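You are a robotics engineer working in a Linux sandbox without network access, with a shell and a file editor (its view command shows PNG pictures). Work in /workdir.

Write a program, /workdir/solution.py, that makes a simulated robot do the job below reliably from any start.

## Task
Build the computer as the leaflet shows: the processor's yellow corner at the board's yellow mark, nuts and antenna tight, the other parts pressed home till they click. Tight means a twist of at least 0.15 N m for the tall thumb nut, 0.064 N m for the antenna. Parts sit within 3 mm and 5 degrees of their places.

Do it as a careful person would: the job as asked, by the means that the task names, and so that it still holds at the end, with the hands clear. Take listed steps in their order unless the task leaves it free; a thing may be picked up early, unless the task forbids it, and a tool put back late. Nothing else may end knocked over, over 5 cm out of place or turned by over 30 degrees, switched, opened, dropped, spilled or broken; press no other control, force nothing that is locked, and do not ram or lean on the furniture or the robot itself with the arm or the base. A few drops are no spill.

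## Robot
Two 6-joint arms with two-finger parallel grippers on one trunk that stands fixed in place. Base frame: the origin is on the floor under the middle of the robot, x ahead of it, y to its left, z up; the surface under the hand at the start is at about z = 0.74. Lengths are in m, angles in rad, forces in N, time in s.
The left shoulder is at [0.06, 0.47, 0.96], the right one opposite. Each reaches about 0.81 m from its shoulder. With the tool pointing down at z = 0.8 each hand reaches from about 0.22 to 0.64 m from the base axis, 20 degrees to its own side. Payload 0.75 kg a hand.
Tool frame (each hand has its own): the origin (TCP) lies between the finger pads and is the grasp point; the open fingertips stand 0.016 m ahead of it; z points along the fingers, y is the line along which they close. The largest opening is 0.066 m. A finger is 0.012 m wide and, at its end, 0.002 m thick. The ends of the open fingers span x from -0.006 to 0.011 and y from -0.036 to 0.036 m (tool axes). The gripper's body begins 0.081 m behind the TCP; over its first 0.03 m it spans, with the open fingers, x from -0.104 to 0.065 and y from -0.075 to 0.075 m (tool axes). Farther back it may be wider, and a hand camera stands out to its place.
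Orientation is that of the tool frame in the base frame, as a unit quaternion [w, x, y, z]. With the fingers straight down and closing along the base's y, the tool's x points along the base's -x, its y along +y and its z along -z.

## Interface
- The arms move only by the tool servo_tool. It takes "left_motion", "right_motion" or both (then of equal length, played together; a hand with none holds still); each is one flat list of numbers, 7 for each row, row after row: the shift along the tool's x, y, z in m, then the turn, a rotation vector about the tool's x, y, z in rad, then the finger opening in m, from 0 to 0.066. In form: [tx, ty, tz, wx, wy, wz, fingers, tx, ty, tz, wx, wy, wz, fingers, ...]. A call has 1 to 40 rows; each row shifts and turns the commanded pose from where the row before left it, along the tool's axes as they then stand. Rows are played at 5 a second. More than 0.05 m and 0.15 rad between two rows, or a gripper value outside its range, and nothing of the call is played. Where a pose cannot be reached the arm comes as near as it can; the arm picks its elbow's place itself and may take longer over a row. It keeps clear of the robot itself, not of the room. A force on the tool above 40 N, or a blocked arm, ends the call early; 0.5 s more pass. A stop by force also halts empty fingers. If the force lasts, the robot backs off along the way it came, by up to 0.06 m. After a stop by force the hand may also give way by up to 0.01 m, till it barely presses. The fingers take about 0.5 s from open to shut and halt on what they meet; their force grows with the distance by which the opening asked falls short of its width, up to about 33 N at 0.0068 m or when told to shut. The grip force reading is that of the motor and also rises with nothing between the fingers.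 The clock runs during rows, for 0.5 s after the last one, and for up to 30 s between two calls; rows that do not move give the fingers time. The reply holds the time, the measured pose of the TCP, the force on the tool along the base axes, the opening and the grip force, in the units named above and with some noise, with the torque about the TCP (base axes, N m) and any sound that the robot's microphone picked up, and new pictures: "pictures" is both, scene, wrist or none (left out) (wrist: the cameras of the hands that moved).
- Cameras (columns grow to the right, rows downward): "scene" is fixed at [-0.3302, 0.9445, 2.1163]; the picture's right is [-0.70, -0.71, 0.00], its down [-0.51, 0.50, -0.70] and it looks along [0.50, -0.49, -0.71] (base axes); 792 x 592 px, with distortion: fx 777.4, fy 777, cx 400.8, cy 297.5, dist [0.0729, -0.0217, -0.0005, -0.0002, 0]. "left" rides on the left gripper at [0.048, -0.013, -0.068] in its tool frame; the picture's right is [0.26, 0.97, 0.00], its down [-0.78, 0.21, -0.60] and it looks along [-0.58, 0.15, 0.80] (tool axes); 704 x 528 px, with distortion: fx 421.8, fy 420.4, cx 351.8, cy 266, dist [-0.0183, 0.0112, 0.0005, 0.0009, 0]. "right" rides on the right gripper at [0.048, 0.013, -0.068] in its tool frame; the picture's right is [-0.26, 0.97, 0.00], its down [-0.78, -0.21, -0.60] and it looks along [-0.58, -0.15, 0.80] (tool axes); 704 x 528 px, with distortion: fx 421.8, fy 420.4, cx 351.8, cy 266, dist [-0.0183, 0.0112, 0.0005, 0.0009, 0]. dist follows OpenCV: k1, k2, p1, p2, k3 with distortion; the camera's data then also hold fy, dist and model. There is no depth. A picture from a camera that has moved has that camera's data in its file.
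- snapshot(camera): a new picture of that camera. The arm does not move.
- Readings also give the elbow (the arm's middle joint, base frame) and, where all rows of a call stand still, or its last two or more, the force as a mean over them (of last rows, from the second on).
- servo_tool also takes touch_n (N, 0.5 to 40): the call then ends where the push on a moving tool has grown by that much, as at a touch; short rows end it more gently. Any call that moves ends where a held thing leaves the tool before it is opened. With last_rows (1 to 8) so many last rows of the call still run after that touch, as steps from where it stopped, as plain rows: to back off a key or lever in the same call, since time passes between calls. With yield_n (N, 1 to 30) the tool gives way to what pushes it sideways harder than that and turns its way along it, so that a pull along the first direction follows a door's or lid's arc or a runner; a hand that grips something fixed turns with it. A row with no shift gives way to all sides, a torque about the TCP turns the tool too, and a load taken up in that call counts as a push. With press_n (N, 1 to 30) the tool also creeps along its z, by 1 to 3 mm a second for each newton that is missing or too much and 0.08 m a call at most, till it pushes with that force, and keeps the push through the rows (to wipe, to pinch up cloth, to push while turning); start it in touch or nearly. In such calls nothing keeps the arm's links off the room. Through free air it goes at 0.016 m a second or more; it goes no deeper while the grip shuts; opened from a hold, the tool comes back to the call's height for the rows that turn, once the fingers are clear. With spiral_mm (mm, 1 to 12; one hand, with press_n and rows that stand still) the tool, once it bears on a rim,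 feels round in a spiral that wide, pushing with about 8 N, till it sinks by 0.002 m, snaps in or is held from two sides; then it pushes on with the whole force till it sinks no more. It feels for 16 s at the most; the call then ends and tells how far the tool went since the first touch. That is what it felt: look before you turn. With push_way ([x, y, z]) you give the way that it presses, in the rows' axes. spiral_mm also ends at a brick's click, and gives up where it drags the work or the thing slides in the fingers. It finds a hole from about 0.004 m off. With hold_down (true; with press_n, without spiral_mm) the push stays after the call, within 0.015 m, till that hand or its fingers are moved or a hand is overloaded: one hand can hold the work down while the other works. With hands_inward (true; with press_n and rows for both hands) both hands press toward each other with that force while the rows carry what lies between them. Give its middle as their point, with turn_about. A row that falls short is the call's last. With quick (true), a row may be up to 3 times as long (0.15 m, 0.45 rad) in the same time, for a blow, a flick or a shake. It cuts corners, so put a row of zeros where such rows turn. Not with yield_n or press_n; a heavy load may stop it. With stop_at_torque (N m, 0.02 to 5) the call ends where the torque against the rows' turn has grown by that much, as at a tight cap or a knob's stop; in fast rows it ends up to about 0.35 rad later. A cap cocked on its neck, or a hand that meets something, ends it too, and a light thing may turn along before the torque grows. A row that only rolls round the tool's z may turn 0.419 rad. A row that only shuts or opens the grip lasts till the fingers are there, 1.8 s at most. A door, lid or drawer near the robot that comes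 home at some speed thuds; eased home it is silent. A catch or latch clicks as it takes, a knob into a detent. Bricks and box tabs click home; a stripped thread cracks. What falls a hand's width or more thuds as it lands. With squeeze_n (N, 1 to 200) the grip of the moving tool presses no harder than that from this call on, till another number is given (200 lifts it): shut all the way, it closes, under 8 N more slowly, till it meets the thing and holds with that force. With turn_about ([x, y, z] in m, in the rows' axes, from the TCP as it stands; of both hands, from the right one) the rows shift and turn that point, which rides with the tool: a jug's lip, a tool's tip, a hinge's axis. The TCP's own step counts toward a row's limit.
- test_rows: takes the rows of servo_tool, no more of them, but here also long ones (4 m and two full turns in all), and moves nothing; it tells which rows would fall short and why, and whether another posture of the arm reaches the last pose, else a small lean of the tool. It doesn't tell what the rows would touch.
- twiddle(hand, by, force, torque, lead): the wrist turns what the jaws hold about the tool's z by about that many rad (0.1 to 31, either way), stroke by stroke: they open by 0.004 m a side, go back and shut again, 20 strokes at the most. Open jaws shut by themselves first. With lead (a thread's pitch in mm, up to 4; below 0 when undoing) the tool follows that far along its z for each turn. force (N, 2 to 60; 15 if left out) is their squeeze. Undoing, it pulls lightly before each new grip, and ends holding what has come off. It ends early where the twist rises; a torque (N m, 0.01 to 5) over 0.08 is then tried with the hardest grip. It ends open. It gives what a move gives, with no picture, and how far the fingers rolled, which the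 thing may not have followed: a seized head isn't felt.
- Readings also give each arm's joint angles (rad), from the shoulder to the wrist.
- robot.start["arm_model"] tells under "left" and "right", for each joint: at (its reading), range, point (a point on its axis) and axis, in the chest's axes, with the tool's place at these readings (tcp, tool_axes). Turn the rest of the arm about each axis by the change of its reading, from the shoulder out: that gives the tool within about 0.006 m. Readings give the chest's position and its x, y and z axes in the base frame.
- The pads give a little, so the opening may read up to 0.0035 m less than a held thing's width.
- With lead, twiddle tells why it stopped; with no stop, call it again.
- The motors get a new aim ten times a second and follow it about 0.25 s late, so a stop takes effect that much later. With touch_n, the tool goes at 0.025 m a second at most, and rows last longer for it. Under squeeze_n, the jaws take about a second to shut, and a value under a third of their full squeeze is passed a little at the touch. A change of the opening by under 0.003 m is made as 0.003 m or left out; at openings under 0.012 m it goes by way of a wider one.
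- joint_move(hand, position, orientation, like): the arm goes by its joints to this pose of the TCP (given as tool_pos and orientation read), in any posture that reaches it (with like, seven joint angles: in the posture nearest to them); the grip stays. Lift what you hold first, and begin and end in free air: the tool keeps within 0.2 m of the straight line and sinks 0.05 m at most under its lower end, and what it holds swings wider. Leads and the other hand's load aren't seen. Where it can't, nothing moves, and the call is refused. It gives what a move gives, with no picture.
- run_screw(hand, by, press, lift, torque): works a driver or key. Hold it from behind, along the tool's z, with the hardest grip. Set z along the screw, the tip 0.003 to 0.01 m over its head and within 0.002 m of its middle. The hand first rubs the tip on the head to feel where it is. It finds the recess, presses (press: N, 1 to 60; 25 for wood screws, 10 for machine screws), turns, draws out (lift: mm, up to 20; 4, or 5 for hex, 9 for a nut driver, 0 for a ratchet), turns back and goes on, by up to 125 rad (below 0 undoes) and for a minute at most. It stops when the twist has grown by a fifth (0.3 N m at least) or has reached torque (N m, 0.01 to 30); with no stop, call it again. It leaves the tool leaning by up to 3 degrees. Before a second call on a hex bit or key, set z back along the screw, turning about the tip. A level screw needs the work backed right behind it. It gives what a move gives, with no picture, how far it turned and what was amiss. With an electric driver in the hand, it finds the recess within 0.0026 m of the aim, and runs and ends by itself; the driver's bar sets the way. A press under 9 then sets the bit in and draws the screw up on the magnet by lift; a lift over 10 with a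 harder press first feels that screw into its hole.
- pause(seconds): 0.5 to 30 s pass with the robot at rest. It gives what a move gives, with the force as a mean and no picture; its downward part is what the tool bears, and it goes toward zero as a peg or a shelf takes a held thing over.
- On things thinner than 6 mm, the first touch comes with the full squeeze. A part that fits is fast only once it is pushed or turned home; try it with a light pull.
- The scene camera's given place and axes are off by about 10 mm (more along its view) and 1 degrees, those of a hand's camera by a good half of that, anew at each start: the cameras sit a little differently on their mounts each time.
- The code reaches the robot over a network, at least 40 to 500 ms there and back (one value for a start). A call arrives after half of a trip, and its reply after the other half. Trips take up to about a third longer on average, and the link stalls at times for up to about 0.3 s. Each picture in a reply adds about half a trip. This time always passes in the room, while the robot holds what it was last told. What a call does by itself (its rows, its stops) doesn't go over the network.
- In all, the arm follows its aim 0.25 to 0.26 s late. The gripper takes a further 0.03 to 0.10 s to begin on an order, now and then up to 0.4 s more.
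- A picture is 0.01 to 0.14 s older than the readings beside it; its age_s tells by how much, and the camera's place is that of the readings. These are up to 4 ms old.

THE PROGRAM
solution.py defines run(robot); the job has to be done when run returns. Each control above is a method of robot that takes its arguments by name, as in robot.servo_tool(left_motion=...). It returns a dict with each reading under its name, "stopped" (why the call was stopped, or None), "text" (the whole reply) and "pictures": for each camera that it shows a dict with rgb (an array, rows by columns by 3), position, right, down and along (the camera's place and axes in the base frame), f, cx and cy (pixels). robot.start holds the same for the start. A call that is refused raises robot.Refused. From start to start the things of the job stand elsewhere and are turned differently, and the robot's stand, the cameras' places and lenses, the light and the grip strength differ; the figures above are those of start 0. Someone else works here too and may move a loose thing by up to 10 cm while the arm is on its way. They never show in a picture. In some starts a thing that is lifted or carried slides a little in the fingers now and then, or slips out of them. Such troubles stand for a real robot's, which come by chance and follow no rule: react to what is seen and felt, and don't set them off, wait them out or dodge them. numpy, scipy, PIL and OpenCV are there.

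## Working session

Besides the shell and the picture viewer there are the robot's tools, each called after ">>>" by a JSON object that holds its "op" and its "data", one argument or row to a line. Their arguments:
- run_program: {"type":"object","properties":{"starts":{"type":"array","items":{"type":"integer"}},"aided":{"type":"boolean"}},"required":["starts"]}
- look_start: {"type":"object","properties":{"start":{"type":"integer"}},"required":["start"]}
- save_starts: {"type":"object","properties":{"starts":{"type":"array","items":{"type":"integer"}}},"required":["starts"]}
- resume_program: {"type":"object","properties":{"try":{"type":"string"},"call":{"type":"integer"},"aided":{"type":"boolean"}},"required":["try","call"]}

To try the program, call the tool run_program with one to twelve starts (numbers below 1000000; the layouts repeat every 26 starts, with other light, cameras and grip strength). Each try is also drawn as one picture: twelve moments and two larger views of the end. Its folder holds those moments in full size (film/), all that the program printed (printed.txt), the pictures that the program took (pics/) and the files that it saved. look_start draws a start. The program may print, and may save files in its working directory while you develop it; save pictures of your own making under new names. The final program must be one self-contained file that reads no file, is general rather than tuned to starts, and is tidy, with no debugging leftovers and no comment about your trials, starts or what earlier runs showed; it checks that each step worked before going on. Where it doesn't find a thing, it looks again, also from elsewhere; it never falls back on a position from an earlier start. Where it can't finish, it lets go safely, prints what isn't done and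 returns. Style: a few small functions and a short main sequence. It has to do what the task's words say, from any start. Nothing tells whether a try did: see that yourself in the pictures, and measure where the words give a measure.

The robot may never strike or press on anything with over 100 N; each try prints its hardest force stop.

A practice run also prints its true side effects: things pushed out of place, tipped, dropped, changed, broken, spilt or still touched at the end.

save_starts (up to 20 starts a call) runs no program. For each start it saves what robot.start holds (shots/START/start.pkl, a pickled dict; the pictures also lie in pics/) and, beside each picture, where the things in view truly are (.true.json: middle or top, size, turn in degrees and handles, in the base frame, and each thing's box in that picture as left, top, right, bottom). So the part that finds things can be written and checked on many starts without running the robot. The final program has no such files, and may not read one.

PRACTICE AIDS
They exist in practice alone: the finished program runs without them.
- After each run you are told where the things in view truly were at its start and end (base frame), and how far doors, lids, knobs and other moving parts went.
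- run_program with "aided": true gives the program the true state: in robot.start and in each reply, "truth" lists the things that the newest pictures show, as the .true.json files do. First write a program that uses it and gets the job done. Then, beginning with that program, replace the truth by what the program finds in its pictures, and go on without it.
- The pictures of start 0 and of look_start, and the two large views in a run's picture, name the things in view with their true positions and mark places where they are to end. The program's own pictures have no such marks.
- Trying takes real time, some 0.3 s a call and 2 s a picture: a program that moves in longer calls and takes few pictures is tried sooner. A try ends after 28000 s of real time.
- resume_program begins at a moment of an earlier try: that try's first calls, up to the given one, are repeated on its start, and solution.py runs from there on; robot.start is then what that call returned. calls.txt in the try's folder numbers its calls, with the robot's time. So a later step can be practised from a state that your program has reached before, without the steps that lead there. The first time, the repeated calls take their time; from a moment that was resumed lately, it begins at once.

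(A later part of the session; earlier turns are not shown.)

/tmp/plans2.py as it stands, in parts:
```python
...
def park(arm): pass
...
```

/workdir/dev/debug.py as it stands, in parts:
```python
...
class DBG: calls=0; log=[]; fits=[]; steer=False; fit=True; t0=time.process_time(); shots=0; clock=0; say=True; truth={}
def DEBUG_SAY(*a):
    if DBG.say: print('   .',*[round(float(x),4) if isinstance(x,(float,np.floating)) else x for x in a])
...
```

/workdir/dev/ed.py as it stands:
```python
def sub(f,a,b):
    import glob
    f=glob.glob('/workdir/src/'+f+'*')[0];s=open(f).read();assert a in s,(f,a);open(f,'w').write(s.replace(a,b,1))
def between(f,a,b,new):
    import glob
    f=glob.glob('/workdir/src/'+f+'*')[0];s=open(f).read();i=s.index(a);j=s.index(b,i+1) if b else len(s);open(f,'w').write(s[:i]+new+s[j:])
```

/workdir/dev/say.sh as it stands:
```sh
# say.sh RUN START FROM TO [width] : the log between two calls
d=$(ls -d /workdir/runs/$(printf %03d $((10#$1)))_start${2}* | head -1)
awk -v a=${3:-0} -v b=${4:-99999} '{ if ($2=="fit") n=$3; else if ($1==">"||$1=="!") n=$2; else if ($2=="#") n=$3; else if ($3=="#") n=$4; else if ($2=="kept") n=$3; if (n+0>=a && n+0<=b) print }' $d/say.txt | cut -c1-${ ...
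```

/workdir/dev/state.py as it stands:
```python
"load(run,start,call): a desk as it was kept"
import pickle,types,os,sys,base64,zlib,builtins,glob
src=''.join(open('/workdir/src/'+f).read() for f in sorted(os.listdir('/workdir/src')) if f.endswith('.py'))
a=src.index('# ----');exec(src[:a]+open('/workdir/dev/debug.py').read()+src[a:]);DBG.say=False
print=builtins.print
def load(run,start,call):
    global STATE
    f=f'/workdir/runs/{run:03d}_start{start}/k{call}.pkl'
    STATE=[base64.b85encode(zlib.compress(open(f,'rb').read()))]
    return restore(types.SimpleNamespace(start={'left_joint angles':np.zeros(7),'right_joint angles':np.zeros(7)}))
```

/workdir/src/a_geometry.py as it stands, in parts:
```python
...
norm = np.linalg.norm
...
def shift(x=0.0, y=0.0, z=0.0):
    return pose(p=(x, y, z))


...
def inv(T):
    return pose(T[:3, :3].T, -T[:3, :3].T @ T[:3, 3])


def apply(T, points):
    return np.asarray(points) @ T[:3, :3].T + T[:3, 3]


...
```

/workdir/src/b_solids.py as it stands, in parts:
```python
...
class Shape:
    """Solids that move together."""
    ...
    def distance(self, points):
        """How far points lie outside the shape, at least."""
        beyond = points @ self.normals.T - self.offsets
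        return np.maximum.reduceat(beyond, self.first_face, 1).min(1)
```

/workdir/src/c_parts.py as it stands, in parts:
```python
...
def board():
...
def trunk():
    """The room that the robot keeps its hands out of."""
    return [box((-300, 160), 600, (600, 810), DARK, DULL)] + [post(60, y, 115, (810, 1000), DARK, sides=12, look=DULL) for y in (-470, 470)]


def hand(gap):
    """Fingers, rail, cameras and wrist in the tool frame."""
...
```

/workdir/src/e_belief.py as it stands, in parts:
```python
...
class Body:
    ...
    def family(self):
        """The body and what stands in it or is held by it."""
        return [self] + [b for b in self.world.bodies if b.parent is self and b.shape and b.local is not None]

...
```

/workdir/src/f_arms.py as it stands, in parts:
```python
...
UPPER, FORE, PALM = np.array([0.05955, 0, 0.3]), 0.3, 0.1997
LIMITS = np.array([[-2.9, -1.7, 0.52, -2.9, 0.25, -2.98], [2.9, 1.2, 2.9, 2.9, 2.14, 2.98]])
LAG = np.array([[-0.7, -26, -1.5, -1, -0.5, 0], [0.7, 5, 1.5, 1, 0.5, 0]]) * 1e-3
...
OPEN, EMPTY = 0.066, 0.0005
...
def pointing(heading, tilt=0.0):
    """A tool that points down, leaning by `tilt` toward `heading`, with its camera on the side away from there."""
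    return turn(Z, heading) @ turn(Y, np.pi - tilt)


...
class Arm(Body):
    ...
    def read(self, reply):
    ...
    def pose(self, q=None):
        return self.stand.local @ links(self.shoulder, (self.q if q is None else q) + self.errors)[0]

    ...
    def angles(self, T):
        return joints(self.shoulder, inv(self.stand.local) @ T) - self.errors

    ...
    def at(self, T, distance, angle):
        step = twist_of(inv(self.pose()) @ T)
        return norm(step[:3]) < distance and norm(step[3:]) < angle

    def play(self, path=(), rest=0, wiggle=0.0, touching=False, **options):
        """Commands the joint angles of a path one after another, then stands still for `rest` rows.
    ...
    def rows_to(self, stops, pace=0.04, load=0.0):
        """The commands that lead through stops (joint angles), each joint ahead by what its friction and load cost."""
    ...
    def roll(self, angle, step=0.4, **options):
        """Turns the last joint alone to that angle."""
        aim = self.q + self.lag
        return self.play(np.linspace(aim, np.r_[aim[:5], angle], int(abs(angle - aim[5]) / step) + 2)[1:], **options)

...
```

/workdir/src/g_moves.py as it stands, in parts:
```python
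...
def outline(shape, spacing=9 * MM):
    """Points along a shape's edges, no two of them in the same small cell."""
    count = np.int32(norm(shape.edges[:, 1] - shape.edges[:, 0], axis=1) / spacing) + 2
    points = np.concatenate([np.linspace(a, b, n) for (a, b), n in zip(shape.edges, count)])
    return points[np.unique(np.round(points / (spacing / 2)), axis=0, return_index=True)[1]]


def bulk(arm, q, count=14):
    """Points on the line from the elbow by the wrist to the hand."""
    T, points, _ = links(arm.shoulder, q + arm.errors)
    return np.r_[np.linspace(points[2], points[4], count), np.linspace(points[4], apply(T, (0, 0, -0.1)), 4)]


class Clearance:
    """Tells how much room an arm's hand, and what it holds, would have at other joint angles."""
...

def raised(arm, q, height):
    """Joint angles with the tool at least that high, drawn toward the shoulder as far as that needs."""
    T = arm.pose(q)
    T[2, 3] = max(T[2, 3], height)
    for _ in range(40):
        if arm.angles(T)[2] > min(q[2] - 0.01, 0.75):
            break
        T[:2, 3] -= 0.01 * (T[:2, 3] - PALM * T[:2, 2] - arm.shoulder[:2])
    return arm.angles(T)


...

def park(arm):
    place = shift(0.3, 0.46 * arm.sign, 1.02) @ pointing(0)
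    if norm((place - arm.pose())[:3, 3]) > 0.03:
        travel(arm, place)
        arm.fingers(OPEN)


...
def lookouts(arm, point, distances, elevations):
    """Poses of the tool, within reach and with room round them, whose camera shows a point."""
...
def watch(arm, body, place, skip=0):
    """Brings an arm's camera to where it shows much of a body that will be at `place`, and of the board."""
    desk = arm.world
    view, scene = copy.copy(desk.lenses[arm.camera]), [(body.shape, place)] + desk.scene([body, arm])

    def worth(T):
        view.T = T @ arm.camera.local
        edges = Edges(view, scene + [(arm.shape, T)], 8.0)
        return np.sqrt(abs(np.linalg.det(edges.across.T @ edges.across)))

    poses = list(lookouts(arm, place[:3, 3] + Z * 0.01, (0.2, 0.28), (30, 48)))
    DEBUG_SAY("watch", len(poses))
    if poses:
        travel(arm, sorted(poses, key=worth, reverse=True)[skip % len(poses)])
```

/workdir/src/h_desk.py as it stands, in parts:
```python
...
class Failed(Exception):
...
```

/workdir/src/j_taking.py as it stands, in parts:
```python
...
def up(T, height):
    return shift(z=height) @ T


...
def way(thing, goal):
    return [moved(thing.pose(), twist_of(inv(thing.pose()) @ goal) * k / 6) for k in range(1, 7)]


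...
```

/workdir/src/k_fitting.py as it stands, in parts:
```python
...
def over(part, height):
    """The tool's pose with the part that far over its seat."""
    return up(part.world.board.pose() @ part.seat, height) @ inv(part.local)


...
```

```bash
cd /workdir && python3 - <<'E'
exec(open('/workdir/dev/ed.py').read())
sub('f','[2.9, 1.2, 2.9,','[2.9, 1.21, 2.9,')
between('g','def raised(','def park(','''def raised(arm, q, height, fold=0.0):
    """Joint angles with the tool at least that high, drawn toward the shoulder as far as that needs, or till the elbow is at `fold`."""
    T = arm.pose(q)
    T[2, 3] = max(T[2, 3], height)
    for _ in range(90):
        if arm.angles(T)[2] > max(fold, min(q[2] - 0.01, 0.75)):
            break
        T[:2, 3] -= 0.01 * (T[:2, 3] - PALM * T[:2, 2] - arm.shoulder[:2])
    return arm.angles(T)


def route(arm, goal, margin=0.033):
    """The lowest way to the joint angles `goal` that leaves room: the room that it has to spare, and its stops."""
    room, start = Clearance(arm), arm.q
    ends, routes = (room(start), room(goal)), []
    for fold, height in itertools.product((0, 1.9), np.r_[0, np.arange(0.86, 1.13, 0.04)]):
        stops, spare = [start, raised(arm, start, height, fold), raised(arm, goal, height, fold), goal], []
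        for a, b in zip(stops, stops[1:]):
            for q in np.linspace(a, b, int(np.abs(b - a).max() / 0.06) + 2)[1:]:
                away = [norm(arm.pose(q)[:3, 3] - arm.pose(end)[:3, 3]) for end in (start, goal)]
                spare.append(room(q) - min(margin, *(0.7 * e + 0.2 * d for e, d in zip(ends, away))))
        routes.append((min(spare), [b for a, b in zip(stops, stops[1:]) if norm(b - a) > 1e-4] or [goal]))
        if min(spare) > 0:
            break
    DEBUG_SAY(arm.name, "travel", arm.pose(goal)[:3, 3], "spare", max(r[0] for r in routes), len(routes))
    return max(routes, key=lambda route: route[0])


def travel(arm, target):
    """Goes to a pose in free air: slowly with a load at arm's length, and more slowly again if the arm is stopped on the way."""
    laden = len(arm.family()) > 1 and min(arm.q[2], arm.angles(target)[2]) < 1.15
    for pace in (0.015, 0.008, 0.005) if laden else (0.04, 0.015, 0.008):
        arm.play(arm.rows_to(route(arm, arm.angles(target))[1], pace), rest=1)
        if arm.at(target, 0.03, 0.15):
            return
    raise Failed("the " + arm.name + " arm does not get through")


''')
between('g','    poses = list(lookouts(arm, place','\0'[:0] or None,'''    poses = sorted(lookouts(arm, place[:3, 3] + Z * 0.01, (0.2, 0.28), (30, 48)), key=worth, reverse=True)
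    DEBUG_SAY("watch", len(poses))
    for T in np.roll(poses, -skip, 0):
        if route(arm, arm.angles(T))[0] > -0.004:
            return travel(arm, T)
''')
E
cat > /tmp/t.py <<'E'
exec(open('/workdir/dev/state.py').read())
import time
DBG.say=True
desk=load(43,82,149);c=desk.parts[1];arm=c.arm
arm.q=arm.angles(over(c,c.depth+.025))
def travel(arm,T): print('GO',arm.angles(T).round(2))
t=time.time();watch(desk.right,c,up(desk.board.pose()@c.seat,c.depth));print(time.time()-t)
for T in lookouts(desk.right,(desk.board.pose()@c.seat)[:3,3]+Z*.024,(0.2,0.28),(30,48)): print(desk.right.angles(T).round(2),[s.round(1) for s in route(desk.right,desk.right.angles(T))[1]])
for k in (153,198):
  desk=load(43,82,k)
  print(route(desk.right,desk.right.angles(shift(0.3, -0.46, 1.02) @ pointing(0))))
E
python3 /tmp/t.py
```

```text
   . watch 4
   . right travel [0.256 0.08  0.894] spare 0.007 9
GO [ 1.52  0.73  1.41 -1.35  1.02 -2.73]
1.1285216808319092
   . right travel [ 0.437 -0.075  0.918] spare 0.007 1
[ 0.61  0.5   1.51  0.78  0.88 -1.39] [array([ 0.6,  0.5,  1.5,  0.8,  0.9, -1.4])]
   . right travel [ 0.288 -0.01   0.894] spare 0.0052 4
[ 1.25  0.37  2.11 -2.4   0.53 -2.06] [array([ 1.3,  0.2,  2.1, -2.2,  0.4, -2.3]), array([ 1.3,  0.4,  2.1, -2.4,  0.5, -2.1])]
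   . right travel [0.256 0.08  0.894] spare 0.007 9
[ 1.52  0.73  1.41 -1.35  1.02 -2.73] [array([ 1.5,  0.5,  1.9, -1.5,  1. , -2.4]), array([ 1.5,  0.7,  1.4, -1.4,  1. , -2.7])]
   . right travel [ 0.44  -0.028  0.964] spare 0.007 1
[ 0.76  0.69  0.91  0.31  1.31 -0.83] [array([ 0.8,  0.7,  0.9,  0.3,  1.3, -0.8])]
   . right travel [ 0.3  -0.46  1.02] spare 0.007 8
(0.006999999999999999, [array([ 1.52 ,  0.543,  1.01 , -1.085,  1.257,  1.988]), array([ 0.055, -0.381,  1.822, -0.026,  1.69 ,  0.043]), array([ 0.055, -0.379,  2.088, -0.026,  1.422,  0.043])])
   . right travel [ 0.3  -0.46  1.02] spare 0.0039 8
(np.float64(0.0038714903130970604), [array([ 1.522,  0.506,  1.082, -1.109,  1.221, -0.83 ]), array([ 0.055, -0.381,  1.822, -0.026,  1.69 ,  0.043]), array([ 0.055, -0.379,  2.088, -0.026,  1.422,  0.043])])
```

```bash
cd /workdir && bash dev/say.sh 043 86 800 960 200 | grep -v " fit " | head -70; bash dev/say.sh 043 92 50 110 160 | grep -v " fit " | head -70
```

```text
   . at grip [ 1.  -0.1  1.4  0.1  0.2 -0.2]
shut # 816 p [ 346.6 -126.   811.4] lag [-1.  5. -1.  1.  2.  1.] F [-3.3 -3.9  2.3] gap 12.9
haul # 817 p [ 346.2 -126.9  819.2] lag [ -0. -37.   2.   1.  -3.  -0.] F [-1.3 -1.8 -8.4] gap 12.9
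haul # 818 p [ 346.9 -125.3  836.1] lag [  1. -33.  -2.  -1.   6.  10.] F [ 1.3  1.8 -7.6] gap 12.9
haul # 819 p [ 346.2 -126.8  847.2] lag [  2. -32.  -5.  -3.   6.  12.] F [-0.5 -1.  -7.8] gap 12.9
== kept 819 picked antenna t 1679.4
   . right travel [ 0.288 -0.007  0.849] spare 0.0015 1
   . watch 5
   . left travel [0.383 0.118 0.891] spare 0.007 1
  > 822 [ 0.7 -0.2 31.3 -0.1 -0.1  0.2] [ 1.6 -0.5 31.9 -0.7  0.1  0.4] 0.44 F [ -4.5 -10.7  -1. ] true z 52 [3.1 6.1 0.2] 1
  > 824 [ 2.5  2.4 16.   0.3 -0.4  0. ] [ 1.4  2.  14.6  0.2 -0.3  0.1] 0.48 F [-0.3 -1.3  3.2] true z 36 [ 1.5  5.8 -1.1] 1
  > 829 [ 0.9 -0.8 10.  -0.1 -0.1 -0.3] [ 0.8 -0.5 10.3  0.  -0.3  0.1] 0.47 F [ -4.1 -10.2   1.7] true z 30 [3.  5.5 0.6] 0
  > 835 [ 0.2 -0.5  3.8  0.1 -0.   0.2] [ 0.  -0.9  4.1 -0.1  0.   0.2] 0.5 F [-4.4 -8.6 10.1] true z 24 [2.6 5.3 0.4] 0
   . left travel [0.3  0.46 1.02] spare 0.007 1
   . stroke 5.393 0.0033 0.0129 ('true z 24',)
   . stroke 5.39 0.0024 0.0129 ('true z 23',)
   . stroke 5.382 0.0015 0.0126 ('true z 22',)
  ! 871 servo_tool {'stop_at_torque': 0.07} stopped in row 19 (right hand): the torque grew by the amount asked; the commanded pose is now the measured one []
   . stroke 2.596 0.0011 0.0129 ('true z 21',)
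  ! 882 servo_tool {'stop_at_torque': 0.07} stopped in row 13 (right hand): the torque grew by the amount asked; the commanded pose is now the measured one []
   . stroke 1.652 0.0009 0.0031 ('true z 21',)
882 mishap the fingers have slipped off the antenna
== kept 882 mishap  t 1810.8
   . plan [-0.4 -0.8 57.6  2.6 -4.5 60. ] 0.0 [1.1  0.66 1.41 0.01 1.02 0.05] [1.1  0.66 1.41 0.01 1.01 0.05]
   . right travel [ 0.288 -0.007  0.903] spare 0.0006 1
   . at grip [-0.3  0.3 -0.6 -0.  -0.3  0.2]
  ! 908 servo_tool {'stop_at_torque': 0.07} stopped in row 3 (right hand): the torque grew by the amount asked; the commanded pose is now the measured one []
   . stroke 0.056 0.0011 0.0129 ('true z 21',)
  ! 913 servo_tool {'stop_at_torque': 0.07} stopped in row 2 (right hand): the torque grew by the amount asked; the commanded pose is now the measured one []
   . stroke 0.052 0.0011 0.0129 ('true z 21',)
== kept 916 placed antenna t 1866.8
   . ===== graphics card
   . move card rack 3.1143 [ -0.   -8.6  51.   31.3 -31.3  86. ] -25.0 [-47.1 -16.9  -0.   -0.    0.  -42. ]
   . right travel [ 0.648 -0.207  0.865] spare 0.007 4
   . at grip [-1.1 -0.7 -0.5 -0.1  0.  -0. ]
shut # 931 p [ 648.5 -206.1  795.4] lag [-0.  5. -7. -6.  8.  3.] F [-4.5 -0.1  2.6] gap 7.3
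haul # 932 p [ 636.8 -207.1  795. ] lag [  3. -30.   5. -10.   6.  16.] F [22.7  4.6 -4.4] gap 7.0
haul # 933 p [ 619.8 -207.4  795.9] lag [  2. -29.   6.  -6.   2.  10.] F [17.1  3.2 -5.8] gap 7.0
haul # 934 p [ 606.1 -208.1  796.1] lag [  1. -28.   7.  -6.   0.  17.] F [18.7  4.4 -5.6] gap 7.0
   . slid card rack [-0.3  1.1 -0.2 -0.1  0.1  0.1] from home [-46.6 -15.9  -0.2  -0.1   0.1 -41.9]
   . plan [-12.5  -9.9  70.5  35.2 -35.2  84.9] 0.0 [ 0.19  0.92  1.13  0.93  0.83 -1.49] [ 1.06  0.94  1.04  0.72  0.59 -0.98]
   . right travel [ 0.651 -0.23   0.865] spare 0.003 2
   . at grip [-0.3 -0.2  0.4  0.1 -0.1  0.3]
shut # 948 p [ 650.8 -228.7  814.1] lag [ 1.  3.  1.  1. -1.  2.] F [-0.9 -1.   4.1] gap 26.6
haul # 949 p [ 648.3 -229.2  814. ] lag [ -0. -43.  -4.  -3.   7.  11.] F [22.4  3.1 -8.6] gap 26.6
haul # 950 p [ 646.7 -229.1  816.7] lag [ -2. -55. -10.   4.   3.   7.] F [  2.7   1.2 -12.1] gap 26.6
haul # 951 p [ 648.8 -228.1  824.9] lag [ -3. -55. -13.   6.  -4.   8.] F [  4.8   1.3 -10.6] gap 26.6
haul # 952 p [ 651.7 -228.2  838.6] lag [ -3. -55. -12.   0.   0.   8.] F [ -0.6   0.6 -10.6] gap 26.6
haul # 953 p [ 651.1 -229.4  851. ] lag [ -2. -54. -12.   1.  -1.  12.] F [  2.3   0.7 -10.7] gap 26.6
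== kept 953 picked graphics card t 1930.2
   . right travel [0.321 0.162 0.861] spare 0.0041 5
   . watch 14
   . left travel [0.263 0.26  0.933] spare 0.007 1
  > 957 [-1.3 -6.3 17.4 -1.6 -0.6  0.6] [-0.6 -8.  16.  -0.5 -0.7  0.8] 0.65 F [-5.5 -9.6 -1.1] true z 35 [ 0.1  7.4 -0.3] 1
  > 959 [ 1.  -4.8  7.  -0.8  0.1 -0.3] [ 1.5 -4.7  6.5 -0.8  0.1 -0.4] 0.66 F [-10.3 -19.3  -0.8] true z 26 [ 0.4  7.1 -0.6] 1
haul # 50 p [ 325.8 -149.1  761.9] lag [ -1. -30.   9.  -2.  -5.  12.] F [ 7.4  9.2 -1.5] gap 35.3
haul # 51 p [ 320.2 -165.5  762.6] lag [ -3. -29.   6.   0.  -2.   6.] F [ 7.6  8.6 -1.2] gap 35.3
   . slid holder [-0.3 -0.2 -0.1 -0.  -0.   0.1] from home [ -2.7 -50.4  -0.1  -0.   -0.  -11.9]
   . right travel [ 0.3  -0.46  1.02] spare 0.0063 1
   . left travel [0.482 0.032 0.829] spare 0.007 1
   . at grip [-1.3  0.1 -0.8 -0.1 -0.1 -0.1]
shut # 72 p [482.3  30.4 781.7] lag [ 0.  3.  1.  3. -3.  0.] F [-7.1  5.3  5.4] gap 8.6
haul # 73 p [472.   39.5 780.9] lag [-14. -34.  13.   1.   6.   1.] F [ 21.7 -14.4  -7.6] gap 8.6
haul # 74 p [467.9  41.1 781.2] lag [-22. -29.   4.  -5.  20.   4.] F [ 19.9 -10.6  -8.7] gap 8.6
haul # 75 p [464.9  40.7 781.1] lag [-29.   5.  -6. -12.  17.   6.] F [-2.4 12.6 -0.1] gap 8.6
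haul # 76 p [447.6  43.  781.4] lag [-34. -28.  -1.  -4.  21.   9.] F [22.7 -7.5 -7.4] gap 8.6
haul # 77 p [426.9  46.2 784.4] lag [-33. -25.   3.  -4.  23.  -1.] F [17.1 -5.7 -6.9] gap 8.6
haul # 78 p [407.4  51.6 783.6] lag [-32. -24.   9.   4.  21.  -2.] F [21.1 -8.2 -6.1] gap 8.8
haul # 79 p [387.4  58.9 783.1] lag [-29. -19.   9.  -1.  22.  13.] F [15.  -5.2 -6.8] gap 9.0
  ! 80 servo_tool {} stopped in row 5 (left hand): the held thing left the tool; the commanded pose is now the measured one []
   . slid board [43.9 -5.1 -0.2 -0.   0.   9.2] from home [-105.8   17.8   -0.7   -0.1    0.     0.3]
84 mishap the board has not come along
== kept 84 mishap  t 177.8
   . move holder 0.0612 [ 0.   5.1 22.7 -3.9  3.9 89.9] 0.0 [ 14.1 -54.2  -0.   -0.   -0.   12. ]
   . right travel [ 0.32  -0.166  0.895] spare 0.007 1
   . at grip [ 0.8 -0.3  0.1  0.1  0.4  0.4]
shut # 105 p [ 315.  -172.6  763.1] lag [  1. -24.  -1.  -6.   0.  12.] F [ 0.  -0.2 -0.5] gap 35.3
haul # 106 p [ 319.2 -173.6  763.2] lag [-2.  9. -8. -3.  1.  7.] F [-6.1 -7.5  3.7] gap 35.3
haul # 107 p [ 327.1 -170.6  762.9] lag [-6.  9. -5. -5.  3.  1.] F [-8.4 -8.1  4.7] gap 35.3
haul # 108 p [ 333.8 -172.8  762.7] lag [-6.  7. -1. -4. -2. -0.] F [-8.2 -7.4  4.8] gap 35.3
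```

```bash
cd /workdir && bash dev/say.sh 043 99 140 175 170 | grep -v " fit " | head -30; echo; bash dev/say.sh 043 88 690 730 170 | grep -v " fit " | grep -v recogn | head -40; echo; bash dev/say.sh 043 94 655 930 150 | grep -v " fit " | head -120
```

```text
  > 144 [ 0.9 -0.3 16.2 -0.9 -0.   2.2] [ 0.9 -0.4 16.3 -1.  -0.   2.4] 0.8 F [ 3.1 -3.3 -4.9] true z 45 [-0.7 -2.7 -0. ] 1
  > 148 [-1.   0.6  6.4 -0.2  0.2  0.5] [-0.9  0.5  6.4 -0.2  0.3  0.3] 0.79 F [0.  1.7 2.7] true z 35 [-0.3 -1.8  0.1] 0
press 5 # 149 p [437.9  90.8 801.7] lag [-2. 19. -1. -6.  4.  7.] F [-2.5  2.2  8.8] gap 55.4
  > 150 [-0.4  0.  -0.  -0.4  0.1  0.5] [-0.5 -0.2  0.1 -0.4 -0.   0.3] 0.8 F [-2.3  1.4  9.8] true z 29 [ 0.3 -2.5 -0.2] 0
  ! 153 servo_tool {} None ['left hand out of reach, approached as far as the arm can: row 3 (row 3: the arm would meet the other arm; short by 0.006 m and 0.0 rad)']
153 mishap something has stopped the left hand
== kept 153 mishap  t 283.8
  ! 156 servo_tool {} None ['left hand out of reach, approached as far as the arm can: row 1 (row 1: the arm would meet the other arm; short by 0.007 m and 0.0 rad)']
   . right travel [ 0.3  -0.46  1.02] spare 0.0002 7
   . plan [ -1.1   0.   33.2   0.  -15.    0. ] 0.0 [-0.84  0.71  1.39  0.23  0.87 -0.95] [-0.84  0.72  1.38  0.23  0.88 -0.94]
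   . left travel [0.441 0.091 0.845] spare 0.0014 1
   . at grip [ 1.7  0.5  1.  -0.4  0.4  0.1]
shut # 174 p [439.7  90.7 800.7] lag [ 0.  5. -1.  2.  1.  5.] F [-4.3  4.2  1.8] gap 55.4
haul # 175 p [439.3  91.2 803.5] lag [  1. -46.   3.  -5.   5.  -2.] F [  2.8  -2.4 -11.8] gap 55.4

  > 690 [ 0.   0.5  9.4  0.1 -0.   0.1] [-0.1  0.6  9.2  0.3 -0.1  0.2] 0.75 F [-1.  -1.9  6. ] true z 20 [ 0.3 -4.1  0.1] 1
  > 692 [-0.   0.8  8.1  0.3 -0.1  0.1] [-0.   0.7  7.9  0.3 -0.1  0.1] 0.78 F [-6.3 -8.7  6.9] true z 19 [-0.6 -4.  -0.1] 1
  > 694 [ 0.   0.7  7.5  0.2 -0.   0.1] [0.  0.7 7.6 0.3 0.  0.1] 0.77 F [-6.6 -8.6  9.4] true z 18 [-0.4 -3.9  0.5] 1
  > 696 [-0.   0.6  6.4  0.1 -0.1  0.3] [ 0.1  0.7  6.3  0.1 -0.1  0.3] 0.77 F [-6.9 -9.6  8.4] true z 17 [-0.4 -3.8  0.2] 1
press 5 # 697 p [317.   -0.2 806.3] lag [ 0. 27.  7. -5. -7.  4.] F [ 0.3 -0.3 12.3] gap 7.8
press 11 # 698 p [317.1  -0.4 805.6] lag [-1. 41.  9. -4. -2.  1.] F [-0.7 -0.1 16.4] gap 7.8
press 17 # 699 p [317.1  -0.3 804.7] lag [-1. 53. 15. -6. -1.  2.] F [-6.2 -9.9 20.1] gap 7.8
  ! 700 servo_tool {} None ['heard: snap']
press 22 # 700 p [317.   -0.7 800.5] lag [-1. 58. 18. -9.  5.  2.] F [-0.7  1.8 23.6] gap 7.8
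  > 704 [-0.   0.2 -0.3 -0.1 -0.2  0.4] [ 0.1 -0.2 -0.7 -0.4 -0.2 -0.5] 0.77 F [ 0.6  1.5 -7. ] true z 11 [ 0.5 -4.5 -0.7] 1
== kept 704 placed flash stick t 1455.8
   . ===== heat sink
   . left travel [0.3  0.46 1.02] spare 0.007 1
   . plan [  0.5   0.   23.8   0.  -10.    0. ] 0.0 [ 0.44  0.63  1.71 -0.04  0.66  0.29] [ 1.22  0.98  0.92 -0.15  1.22  1.33]
   . right travel [ 0.486 -0.275  0.804] spare 0.007 4
708 mishap I have lost the heat sink
== kept 708 mishap  t 1469.3
   . right travel [ 0.406 -0.322  0.996] spare 0.007 1
   . plan [ 6.6  0.  22.6  0.  10.   0. ] 180.0 [0.26 0.8  1.37 0.03 1.17 0.01] [ 1.24  0.97  0.94 -0.16  1.21 -1.79]
   . right travel [ 0.508 -0.347  0.802] spare 0.007 1
   . at grip [ 0.4  0.   1.3  0.   0.4 -0. ]
shut # 729 p [ 507.4 -346.6  760.8] lag [ 0.  4. -1. -2. -0.  4.] F [-2.  -0.3  3. ] gap 21.1
haul # 730 p [ 504.9 -347.3  766.9] lag [  1. -39.   0.  -1.  -2.   5.] F [-0.5 -0.1 -7.4] gap 21.1

  > 655 [ 0.1 -0.2  0.6 -0.2  0.   0.6] [ 0.3  0.2  0.1 -0.7 -0.7  0.9] 0.61 F [ 0.9  0.4 -6.9] true z 11 [ 4.3  9.1 -0.2] 2
== kept 655 placed flash stick t 1511.3
   . ===== heat sink
   . left travel [0.3  0.46 1.02] spare 0.0028 5
   . plan [ -8.    0.   22.4 -23.5   0.  178.5] 0.0 [0.47 0.69 1.62 0.18 0.97 0.84] [ 1.25  0.94  1.02 -0.35  1.07 -1.78]
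   . right travel [ 0.441 -0.239  0.802] spare 0.0034 3
   . at grip [-0.3 -0.   0.6 -0.1  0.1 -0. ]
shut # 666 p [ 441.1 -239.7  761.8] lag [-0.  4. -1. -1. -0.  5.] F [-6.2 -2.5  1.9] gap 21.1
haul # 667 p [ 439.  -241.1  768. ] lag [  0. -40.  -0.   0.   0.   7.] F [ 1.7  1.1 -8.3] gap 21.1
haul # 668 p [ 442.1 -239.4  775.7] lag [  1. -36.   1.   2.   1.  10.] F [ 7.2  3.3 -7.9] gap 21.1
haul # 669 p [ 443.2 -238.7  786.4] lag [  2. -33.  -2.  -3.  12.  10.] F [10.6  5.8 -7.3] gap 21.1
haul # 670 p [ 441.  -240.2  798.6] lag [  2. -29.  -7.  -2.  16.   9.] F [10.9  5.4 -6.7] gap 21.1
== kept 670 picked heat sink t 1544.0
   . right travel [0.306 0.059 0.809] spare 0.0025 4
   . watch 6
   . left travel [0.373 0.154 0.942] spare 0.007 1
  > 674 [ 0.6 -3.2 25.9 -0.5 -0.4  0.3] [ 0.7 -4.2 25.5 -0.4 -0.7  0.1] 0.74 F [-2.  -6.3  2.6] true z 45 [ 4.1  9.1 -0.9] 1
  > 676 [-0.4 -3.8  2.9 -0.9 -0.3 -0.1] [-0.3 -3.5  2.9 -0.9 -0.3 -0.2] 0.66 F [ -5.  -16.8   4. ] true z 23 [ 4.1  9.9 -0.5] 1
  > 681 [-1.2 -1.3  3.7 -0.5  0.3 -0.2] [-1.3 -0.3  4.3 -0.4 -0.2 -0.2] 0.67 F [-0.1  1.6 -6.1] true z 24 [ 4.3  9.4 -0.1] 0
  > 687 [0.2 0.2 1.1 0.2 0.  0.2] [ 0.2 -0.2  1.4  0.1 -0.   0.2] 0.65 F [ -5.5 -15.8   4.5] true z 21 [ 3.9  9.7 -0. ] 0
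press 5 # 688 p [306.8  59.2 782.4] lag [ 1. 22. -1.  8.  4.  6.] F [-2.3 -7.3  8.5] gap 21.1
press 11 # 689 p [306.8  59.7 782.3] lag [ 1. 37.  3. 17.  7.  3.] F [-1.8 -7.6 13.5] gap 21.1
  ! 690 servo_tool {} None ["right hand out of reach, approached as far as the arm can: row 1 (row 1: the arm would meet the robot's body; short by 0.
press 17 # 690 p [306.8  59.7 782.3] lag [0. 0. 0. 0. 0. 0.] F [-1.7 -7.1 12.6] gap 21.1
  ! 691 servo_tool {} None ["right hand out of reach, approached as far as the arm can: row 1 (row 1: the arm would meet the robot's body; short by 0.
press 22 # 691 p [306.8  59.7 782.3] lag [0. 0. 0. 0. 0. 0.] F [-1.7 -7.1 13.4] gap 21.1
  ! 692 servo_tool {} None ["right hand out of reach, approached as far as the arm can: row 4 (row 4: the arm would meet the robot's body; short by 0.
press 27 # 692 p [306.8  59.7 782.3] lag [0. 0. 0. 0. 0. 0.] F [-2.5 -6.3 12.4] gap 21.1
  ! 693 servo_tool {} None ["right hand out of reach, approached as far as the arm can: row 1 (row 1: the arm would meet the robot's body; short by 0.
press 32 # 693 p [306.8  59.7 782.3] lag [0. 0. 0. 0. 0. 0.] F [-1.9 -6.7 13. ] gap 21.1
  > 695 [-0.5 -0.6  2.2 -0.2  0.4  0.3] [-0.3 -0.4  2.4 -0.3  0.2  0.3] 0.65 F [ -2.5 -10.1  -0.9] true z 22 [4.2 9.4 0. ] 1
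  > 700 [-0.4 -0.   5.2 -0.5  0.2  0.3] [-0.4  0.   5.2 -0.5  0.2  0.3] 0.64 F [ -4.2 -10.6   0.5] true z 25 [ 4.2  9.  -0.2] 1
  > 705 [-0.4 -0.2  1.3 -0.1  0.3 -0.1] [-0.2 -0.1  1.4 -0.1  0.1 -0.1] 0.64 F [1.5 6.6 5. ] true z 21 [ 4.4  8.6 -0. ] 1
press 5 # 706 p [306.4  58.8 782.5] lag [-0. -3.  7.  8. -5.  0.] F [-0.6 -2.2  9.6] gap 21.1
  ! 707 servo_tool {} None ["right hand out of reach, approached as far as the arm can: row 7 (row 7: the arm would meet the robot's body; short by 0.
press 11 # 707 p [306.3  59.1 782.4] lag [0. 0. 0. 0. 0. 0.] F [-2.3 -7.  11.8] gap 21.1
  ! 708 servo_tool {} None ["right hand out of reach, approached as far as the arm can: row 1 (row 1: the arm would meet the robot's body; short by 0.
press 17 # 708 p [306.3  59.1 782.4] lag [0. 0. 0. 0. 0. 0.] F [-1.8 -5.4 11.9] gap 21.1
  ! 709 servo_tool {} None ["right hand out of reach, approached as far as the arm can: row 2 (row 2: the arm would meet the robot's body; short by 0.
press 22 # 709 p [306.3  59.2 782.4] lag [0. 0. 0. 0. 0. 0.] F [-1.8 -5.5 11.3] gap 21.1
  ! 710 servo_tool {} None ["right hand out of reach, approached as far as the arm can: row 2 (row 2: the arm would meet the robot's body; short by 0.
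press 27 # 710 p [306.3  59.2 782.4] lag [0. 0. 0. 0. 0. 0.] F [-1.3 -5.5 11.9] gap 21.1
  ! 711 servo_tool {} None ["right hand out of reach, approached as far as the arm can: row 2 (row 2: the arm would meet the robot's body; short by 0.
press 32 # 711 p [306.4  59.2 782.4] lag [0. 0. 0. 0. 0. 0.] F [-2.3 -3.4 13. ] gap 21.1
  > 713 [-0.4 -0.3  1.3 -0.3  0.3  0.4] [-0.3 -0.2  1.4 -0.2  0.4  0.3] 0.68 F [2.7 5.6 0.7] true z 21 [4.  8.6 0. ] 1
  > 718 [-0.5  0.8  5.3 -0.3  0.2  0. ] [ 0.1  1.   4.9 -0.2 -0.1  0.7] 0.61 F [3.2 6.5 0.1] true z 24 [ 3.5  8.7 -0.5] 0
  > 724 [ 0.   0.2  0.9  0.  -0.   0.3] [ 0.   0.1  1.2  0.  -0.1  0.3] 0.73 F [-2.2 -4.8 12.4] true z 21 [ 3.4  8.9 -0.2] 1
press 5 # 725 p [306.5  59.1 782.5] lag [-2. 21. -1. 13.  3.  3.] F [-1.6 -3.5 13.1] gap 21.1
  ! 726 servo_tool {} None ["right hand out of reach, approached as far as the arm can: row 2 (row 2: the arm would meet the robot's body; short by 0.
press 11 # 726 p [306.5  59.2 782.4] lag [0. 0. 0. 0. 0. 0.] F [-1.7 -2.4 13.2] gap 21.1
  ! 727 servo_tool {} None ["right hand out of reach, approached as far as the arm can: row 3 (row 3: the arm would meet the robot's body; short by 0.
press 17 # 727 p [306.6  59.2 782.4] lag [0. 0. 0. 0. 0. 0.] F [-1.1 -3.7 12.3] gap 21.1
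  ! 728 servo_tool {} None ["right hand out of reach, approached as far as the arm can: row 2 (row 2: the arm would meet the robot's body; short by 0.
press 22 # 728 p [306.6  59.3 782.4] lag [0. 0. 0. 0. 0. 0.] F [-0.9 -2.8 12.9] gap 21.1
  ! 729 servo_tool {} None ["right hand out of reach, approached as far as the arm can: row 1 (row 1: the arm would meet the robot's body; short by 0.
press 27 # 729 p [306.6  59.3 782.4] lag [0. 0. 0. 0. 0. 0.] F [-0.9 -2.3 12.9] gap 21.1
  ! 730 servo_tool {} None ["right hand out of reach, approached as far as the arm can: row 5 (row 5: the arm would meet the robot's body; short by 0.
press 32 # 730 p [306.7  59.4 782.4] lag [0. 0. 0. 0. 0. 0.] F [-0.2 -2.7 13.2] gap 21.1
  > 732 [-0.4 -0.5  1.6 -0.1  0.2  0. ] [-0.3 -0.4  1.4 -0.1  0.1 -0.1] 0.61 F [ 6.  14.9  0.1] true z 21 [4.  9.2 0. ] 1
  > 737 [ 0.3 -0.2  4.8 -0.4  0.   0.1] [ 0.1  0.2  4.8 -0.4 -0.2  0.2] 0.66 F [ 2.3  4.4 -0.1] true z 25 [ 3.5  8.9 -0.5] 0
  > 743 [-0.1  0.3  1.2  0.   0.2  0.3] [0.1 0.3 1.3 0.1 0.2 0.3] 0.71 F [-0.8 -1.  13.7] true z 21 [ 3.4  9.1 -0.1] 1
press 5 # 744 p [306.7  59.3 782.7] lag [ 2. 20.  5.  5.  0.  8.] F [-1.2 -2.  13.4] gap 21.1
  ! 745 servo_tool {} None ["right hand out of reach, approached as far as the arm can: row 2 (row 2: the arm would meet the robot's body; short by 0.
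press 11 # 745 p [306.8  59.3 782.7] lag [0. 0. 0. 0. 0. 0.] F [-0.9 -2.2 13. ] gap 21.1
  ! 746 servo_tool {} None ["right hand out of reach, approached as far as the arm can: row 1 (row 1: the arm would meet the robot's body; short by 0.
press 17 # 746 p [306.8  59.3 782.7] lag [0. 0. 0. 0. 0. 0.] F [-2.  -2.6 13.1] gap 21.1
  ! 747 servo_tool {} None ["right hand out of reach, approached as far as the arm can: row 2 (row 2: the arm would meet the robot's body; short by 0.
press 22 # 747 p [306.8  59.3 782.6] lag [0. 0. 0. 0. 0. 0.] F [-1.2 -1.8 12.9] gap 21.1
  ! 748 servo_tool {} None ["right hand out of reach, approached as far as the arm can: row 3 (row 3: the arm would meet the robot's body; short by 0.
press 27 # 748 p [306.8  59.3 782.6] lag [0. 0. 0. 0. 0. 0.] F [-2.1 -2.2 14.7] gap 21.1
  ! 749 servo_tool {} None ["right hand out of reach, approached as far as the arm can: row 1 (row 1: the arm would meet the robot's body; short by 0.
press 32 # 749 p [306.8  59.4 782.6] lag [0. 0. 0. 0. 0. 0.] F [-1.9 -2.2 13.4] gap 21.1
  > 751 [-0.2 -0.7  1.5 -0.2  0.3  0.1] [-0.3 -0.3  1.9 -0.2  0.3  0.2] 0.61 F [-2.2 -9.6 -0.6] true z 21 [ 4.1  9.3 -0.4] 1
  > 756 [-0.  -0.4  4.6 -0.5  0.1  0.1] [ 0.  -0.6  4.3 -0.5  0.1  0.1] 0.64 F [0.8 0.3 0.3] true z 24 [ 3.4  9.2 -0.1] 1
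  > 759 [-0.   0.2  1.3 -0.2 -0.2  0.5] [-0.2  0.1  1.4 -0.2 -0.1  0.4] 0.73 F [-1.4 -5.   4.8] true z 21 [ 3.2  8.9 -0. ] 0
press 5 # 760 p [306.4  59.4 782.6] lag [-2. 20.  6. 13. -1.  5.] F [-1.6 -3.3 13.2] gap 21.1
  ! 761 servo_tool {} None ["right hand out of reach, approached as far as the arm can: row 2 (row 2: the arm would meet the robot's body; short by 0.
press 11 # 761 p [306.4  59.4 782.6] lag [0. 0. 0. 0. 0. 0.] F [-1.8 -2.7 13.4] gap 21.1
  ! 762 servo_tool {} None ["right hand out of reach, approached as far as the arm can: row 1 (row 1: the arm would meet the robot's body; short by 0.
press 17 # 762 p [306.4  59.4 782.6] lag [0. 0. 0. 0. 0. 0.] F [-1.2 -3.5 13.6] gap 21.1
  ! 763 servo_tool {} None ["right hand out of reach, approached as far as the arm can: row 2 (row 2: the arm would meet the robot's body; short by 0.
press 22 # 763 p [306.5  59.4 782.6] lag [0. 0. 0. 0. 0. 0.] F [-1.8 -3.2 13.6] gap 21.1
  ! 764 servo_tool {} None ["right hand out of reach, approached as far as the arm can: row 3 (row 3: the arm would meet the robot's body; short by 0.
press 27 # 764 p [306.5  59.4 782.6] lag [0. 0. 0. 0. 0. 0.] F [-1.5 -2.4 13.9] gap 21.1
  ! 765 servo_tool {} None ["right hand out of reach, approached as far as the arm can: row 2 (row 2: the arm would meet the robot's body; short by 0.
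press 32 # 765 p [306.6  59.4 782.5] lag [0. 0. 0. 0. 0. 0.] F [-2.  -2.2 13.9] gap 21.1
765 mishap the heat sink does not go in
== kept 765 mishap  t 1720.2
   . right travel [0.306 0.059 0.809] spare 0.0055 1
   . watch 5
   . left travel [0.315 0.218 0.899] spare 0.0035 4
  > 773 [ 0.3  2.  32.3  0.5 -0.1  0.1] [ 0.5  3.1 32.3  0.4 -0.4 -0.4] 0.62 F [ 6.4 18.1 -4.8] true z 52 [ 3.9  8.9 -0.1] 1
  > 775 [ 0.8  4.7 16.3  1.3 -0.7 -0.3] [ 0.8  4.  15.6  1.1 -0.8 -0.3] 0.7 F [2.3 2.9 3.9] true z 35 [4.2 9.4 0.2] 2
  > 780 [-0.4 -0.5  4.  -0.1  0.2 -0.2] [-0.6 -0.3  3.8 -0.1  0.2 -0.1] 0.63 F [-1.8 -3.6  1.9] true z 24 [ 4.   9.2 -0.6] 0
  > 783 [ 0.1  0.6  1.3  0.1 -0.   0.1] [ 0.1  0.6  1.2  0.1 -0.   0.1] 0.73 F [0.8 3.1 9.3] true z 21 [ 5.   8.9 -0.1] 0
press 5 # 784 p [307.2  57.8 782.6] lag [ 0. 19.  7.  8. -1.  4.] F [-2.8 -7.2  9.9] gap 21.1
press 11 # 785 p [307.   58.  782.5] lag [-0. 33. 15. 15. -4.  2.] F [-0.1 -1.8 16. ] gap 21.1
  ! 786 servo_tool {} None ["right hand out of reach, approached as far as the arm can: row 3 (row 3: the arm would meet the robot's body; short by 0.
press 17 # 786 p [307.   58.1 782.5] lag [0. 0. 0. 0. 0. 0.] F [ 0.2 -1.7 15.5] gap 21.1
  ! 787 servo_tool {} None ["right hand out of reach, approached as far as the arm can: row 1 (row 1: the arm would meet the robot's body; short by 0.
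press 22 # 787 p [307.1  58.1 782.5] lag [0. 0. 0. 0. 0. 0.] F [ 0.4 -2.2 15.1] gap 21.1
  ! 788 servo_tool {} None ["right hand out of reach, approached as far as the arm can: row 1 (row 1: the arm would meet the robot's body; short by 0.
press 27 # 788 p [307.1  58.1 782.5] lag [0. 0. 0. 0. 0. 0.] F [ 0.  -2.9 15.6] gap 21.1
  ! 789 servo_tool {} None ["right hand out of reach, approached as far as the arm can: row 3 (row 3: the arm would meet the robot's body; short by 0.
press 32 # 789 p [307.1  58.1 782.5] lag [0. 0. 0. 0. 0. 0.] F [-0.5 -3.4 15.6] gap 21.1
  > 791 [-0.1  0.1  1.2  0.   0.2 -0. ] [-0.2 -0.1  1.2  0.1  0.3  0. ] 0.73 F [ 6.9 16.2  4.5] true z 21 [ 4.5  8.4 -0.2] 1
  > 796 [-1.   0.4  4.7 -0.3  0.2  0.2] [-0.4  1.1  4.6 -0.3  0.1  0.3] 0.66 F [-0.8  0.2  1.2] true z 24 [ 3.9  9.2 -0.7] 0
  > 801 [ 0.6  0.9  2.3  0.  -0.  -0.1] [ 0.3  0.5  1.7 -0.1  0.  -0.1] 0.72 F [0.1 1.3 3.2] true z 21 [ 4.5  8.8 -0.7] 0
press 5 # 802 p [306.8  58.3 782.4] lag [ -1. -15.  13.   9.  -5.   1.] F [-0.2  1.7  8.2] gap 21.1
press 11 # 803 p [306.7  58.1 782.3] lag [-0.  3. 12. 14.  1.  4.] F [-3.1 -7.  13.4] gap 21.1
  ! 804 servo_tool {} None ["right hand out of reach, approached as far as the arm can: row 2 (row 2: the arm would meet the robot's body; short by 0.
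press 17 # 804 p [306.7  58.3 782.3] lag [0. 0. 0. 0. 0. 0.] F [ 3.7 10.9 16.6] gap 21.1
  ! 805 servo_tool {} None ["right hand out of reach, approached as far as the arm can: row 3 (row 3: the arm would meet the robot's body; short by 0.
press 22 # 805 p [306.8  58.2 782.2] lag [0. 0. 0. 0. 0. 0.] F [ 2.6 11.2 16.6] gap 21.1
  ! 806 servo_tool {} None ["right hand out of reach, approached as far as the arm can: row 1 (row 1: the arm would meet the robot's body; short by 0.
press 27 # 806 p [306.8  58.2 782.2] lag [0. 0. 0. 0. 0. 0.] F [ 2.6  9.2 16.9] gap 21.1
  ! 807 servo_tool {} None ["right hand out of reach, approached as far as the arm can: row 2 (row 2: the arm would meet the robot's body; short by 0.
press 32 # 807 p [306.8  58.1 782.2] lag [0. 0. 0. 0. 0. 0.] F [ 1.3  7.6 16.6] gap 21.1
  > 809 [-0.1 -0.3  1.2 -0.   0.3  0.1] [-0.2 -0.4  1.4 -0.1  0.4  0.1] 0.72 F [ 2.2  4.5 -0.3] true z 21 [4.  8.8 0.1] 1
  > 814 [-0.2  0.5  4.6 -0.2  0.2 -0.1] [-0.2  0.4  4.8 -0.3  0.   0.3] 0.67 F [ -3.9 -12.9  -1. ] true z 24 [4.4 8.3 0.4] 0
```

```bash
cd /workdir && cat > /tmp/t.py <<'E'
exec(open('/workdir/dev/state.py').read())
desk=load(43,82,149)
for a in desk.arms: a.errors=np.zeros(6);a.stand.local=np.eye(4)
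H=Shape(hand(OPEN));P=outline(H);TR=Shape(trunk())
def dists(q):
    L,R=desk.arms;TL,TR_=L.pose(q[0]),R.pose(q[1])
    bl,br=bulk(L,q[0]),bulk(R,q[1]);D=norm(bl[:,None]-br,axis=2);i,j=np.unravel_index(D.argmin(),D.shape)
    hh=min(H.distance(apply(inv(TL)@TR_,P)).min(),H.distance(apply(inv(TR_)@TL,P)).min())
    hb=min(H.distance(apply(inv(TL),br)).min(),H.distance(apply(inv(TR_),bl)).min())
    return round(D.min(),3),int(i),int(j),'hand-hand',round(hh,3),'hand-line',round(hb,3)
seen=set()
for f in sorted(glob.glob('/workdir/runs/0[234]*/log.pkl')):
    D=pickle.load(open(f,'rb'));k=0
    for l in D['log']:
        t=l['r']['text']
        if 'would meet' in t:
            side=0 if 'left hand out of reach' in t else 1
            key=(f,'other arm' in t,tuple(np.round(l['q'][side]*4)))
            if key in seen: continue
            seen.add(key);q=l['q']
            if 'other arm' in t: print(f[14:26],l['n'],'ARM',side,*dists(q))
            else:
                pts=apply(desk.arms[side].pose(q[side]),P);d=TR.distance(pts);b=bulk(desk.arms[side],q[side])
                print(f[14:26],l['n'],'BODY',side,q[side].round(2),'hand',round(d.min(),3),pts[d.argmin()].round(3),(P[d.argmin()]*1e3).round(),'line',round(TR.distance(b).min(),3),'tcp',desk.arms[side].pose(q[side])[:3,3].round(3))
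E
python3 /tmp/t.py
```

```text
027_start32/ 921 BODY 1 [ 0.38  0.04  2.52  0.71  0.42 -1.71] hand 0.071 [ 0.219 -0.355  0.881] [ 24.  75. -81.] line 0.084 tcp [ 0.306 -0.315  0.821]
027_start32/ 922 BODY 1 [ 1.06  0.21  2.26  0.82  0.33 -1.17] hand 0.011 [ 0.171 -0.11   0.818] [10. 38. 10.] line 0.107 tcp [ 0.21  -0.108  0.829]
032_start41/ 83 BODY 1 [ 1.28  0.32  2.37 -2.53  0.71 -1.83] hand 0.027 [ 0.182 -0.138  0.837] [  6. -75. -81.] line 0.102 tcp [ 0.258 -0.064  0.868]
034_start36/ 1069 BODY 0 [-1.3   0.43  2.02  0.74  0.68 -1.87] hand 0.037 [0.154 0.136 0.847] [ 62.  25. -86.] line 0.077 tcp [0.248 0.109 0.798]
034_start36/ 1102 BODY 0 [-1.99  0.77  1.08  1.72  1.77 -1.45] hand 0.196 [-0.169 -0.042  1.006] [  35.  -35. -215.] line 0.137 tcp [ 0.032 -0.074  1.091]
034_start41/ 82 BODY 1 [ 1.28  0.34  2.35 -2.52  0.72 -1.84] hand 0.024 [ 0.179 -0.129  0.834] [ 15. -75. -81.] line 0.099 tcp [ 0.262 -0.062  0.866]
034_start41/ 521 BODY 1 [ 1.29  0.43  2.18 -2.53  0.65 -1.85] hand 0.022 [ 0.176 -0.075  0.832] [ 24. -75. -81.] line 0.097 tcp [ 0.263 -0.011  0.863]
035_start34/ 805 BODY 0 [-1.57  0.46  1.86  1.02  1.08 -0.54] hand 0.024 [0.183 0.065 0.834] [  4. -42.   1.] line 0.122 tcp [0.209 0.058 0.866]
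035_start35/ 925 BODY 0 [-1.19  0.11  2.69  2.57  0.74  1.78] hand 0.03 [0.189 0.203 0.84 ] [ 25.  58. -45.] line 0.056 tcp [0.256 0.175 0.867]
035_start38/ 954 BODY 0 [-1.43  0.04  2.66  1.96  0.7  -1.  ] hand 0.028 [0.186 0.196 0.838] [-12. -44. -12.] line 0.057 tcp [0.221 0.183 0.868]
035_start38/ 963 BODY 0 [-1.   -0.23  2.64  0.37  0.68 -0.22] hand 0.021 [0.176 0.309 0.831] [ 10. -38.  10.] line 0.061 tcp [0.211 0.318 0.85 ]
035_start39/ 869 ARM 0 0.161 17 8 hand-hand 0.038 hand-line 0.036
035_start39/ 1072 BODY 0 [-1.45  0.01  2.67  1.88  0.67 -1.  ] hand 0.026 [0.184 0.195 0.836] [ -9. -42.  -4.] line 0.053 tcp [0.213 0.186 0.867]
035_start40/ 216 BODY 0 [-0.66  0.11  2.67 -0.06  0.3  -0.14] hand 0.012 [0.17  0.302 0.822] [ 28. -58. -51.] line 0.057 tcp [0.222 0.339 0.771]
035_start40/ 246 BODY 0 [-0.67  0.09  2.66 -0.17  0.32  0.07] hand 0.012 [0.172 0.294 0.821] [ 22. -58. -41.] line 0.062 tcp [0.223 0.327 0.778]
035_start40/ 250 BODY 0 [-0.67  0.07  2.65 -0.04  0.34 -2.65] hand -0.008 [0.154 0.424 0.933] [-104.   25. -160.] line 0.062 tcp [0.23  0.331 0.783]
035_start40/ 253 BODY 0 [-0.66  0.11  2.64 -0.05  0.34 -2.6 ] hand -0.003 [0.161 0.427 0.929] [-104.   25. -160.] line 0.06 tcp [0.231 0.335 0.776]
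035_start40/ 305 BODY 0 [-0.66  0.11  2.66 -0.2   0.29  0.17] hand 0.009 [0.169 0.3   0.819] [ 25. -58. -45.] line 0.058 tcp [0.225 0.326 0.773]
035_start40/ 312 BODY 0 [-0.66  0.14  2.63 -0.04  0.34 -2.61] hand -0.001 [0.162 0.424 0.925] [-104.   25. -160.] line 0.065 tcp [0.229 0.335 0.769]
043_start82/ 151 ARM 1 0.163 8 17 hand-hand 0.033 hand-line 0.038
043_start82/ 155 ARM 0 0.163 8 17 hand-hand 0.032 hand-line 0.037
043_start82/ 162 ARM 1 0.165 8 17 hand-hand 0.029 hand-line 0.037
043_start82/ 188 ARM 1 0.166 9 17 hand-hand 0.032 hand-line 0.043
043_start86/ 795 BODY 1 [ 1.21  0.92  1.05 -0.25  1.12 -1.82] hand 0.04 [0.177 0.069 0.85 ] [-104.  -25.  -96.] line 0.109 tcp [0.3   0.041 0.781]
043_start94/ 690 BODY 1 [ 1.25  0.95  1.01 -0.33  1.07 -1.8 ] hand 0.033 [0.17  0.032 0.843] [-104.   25.  -96.] line 0.101 tcp [0.298 0.064 0.784]
043_start99/ 125 ARM 1 0.146 10 17 hand-hand 0.041 hand-line 0.03
043_start99/ 153 ARM 0 0.14 10 17 hand-hand 0.049 hand-line 0.033
```

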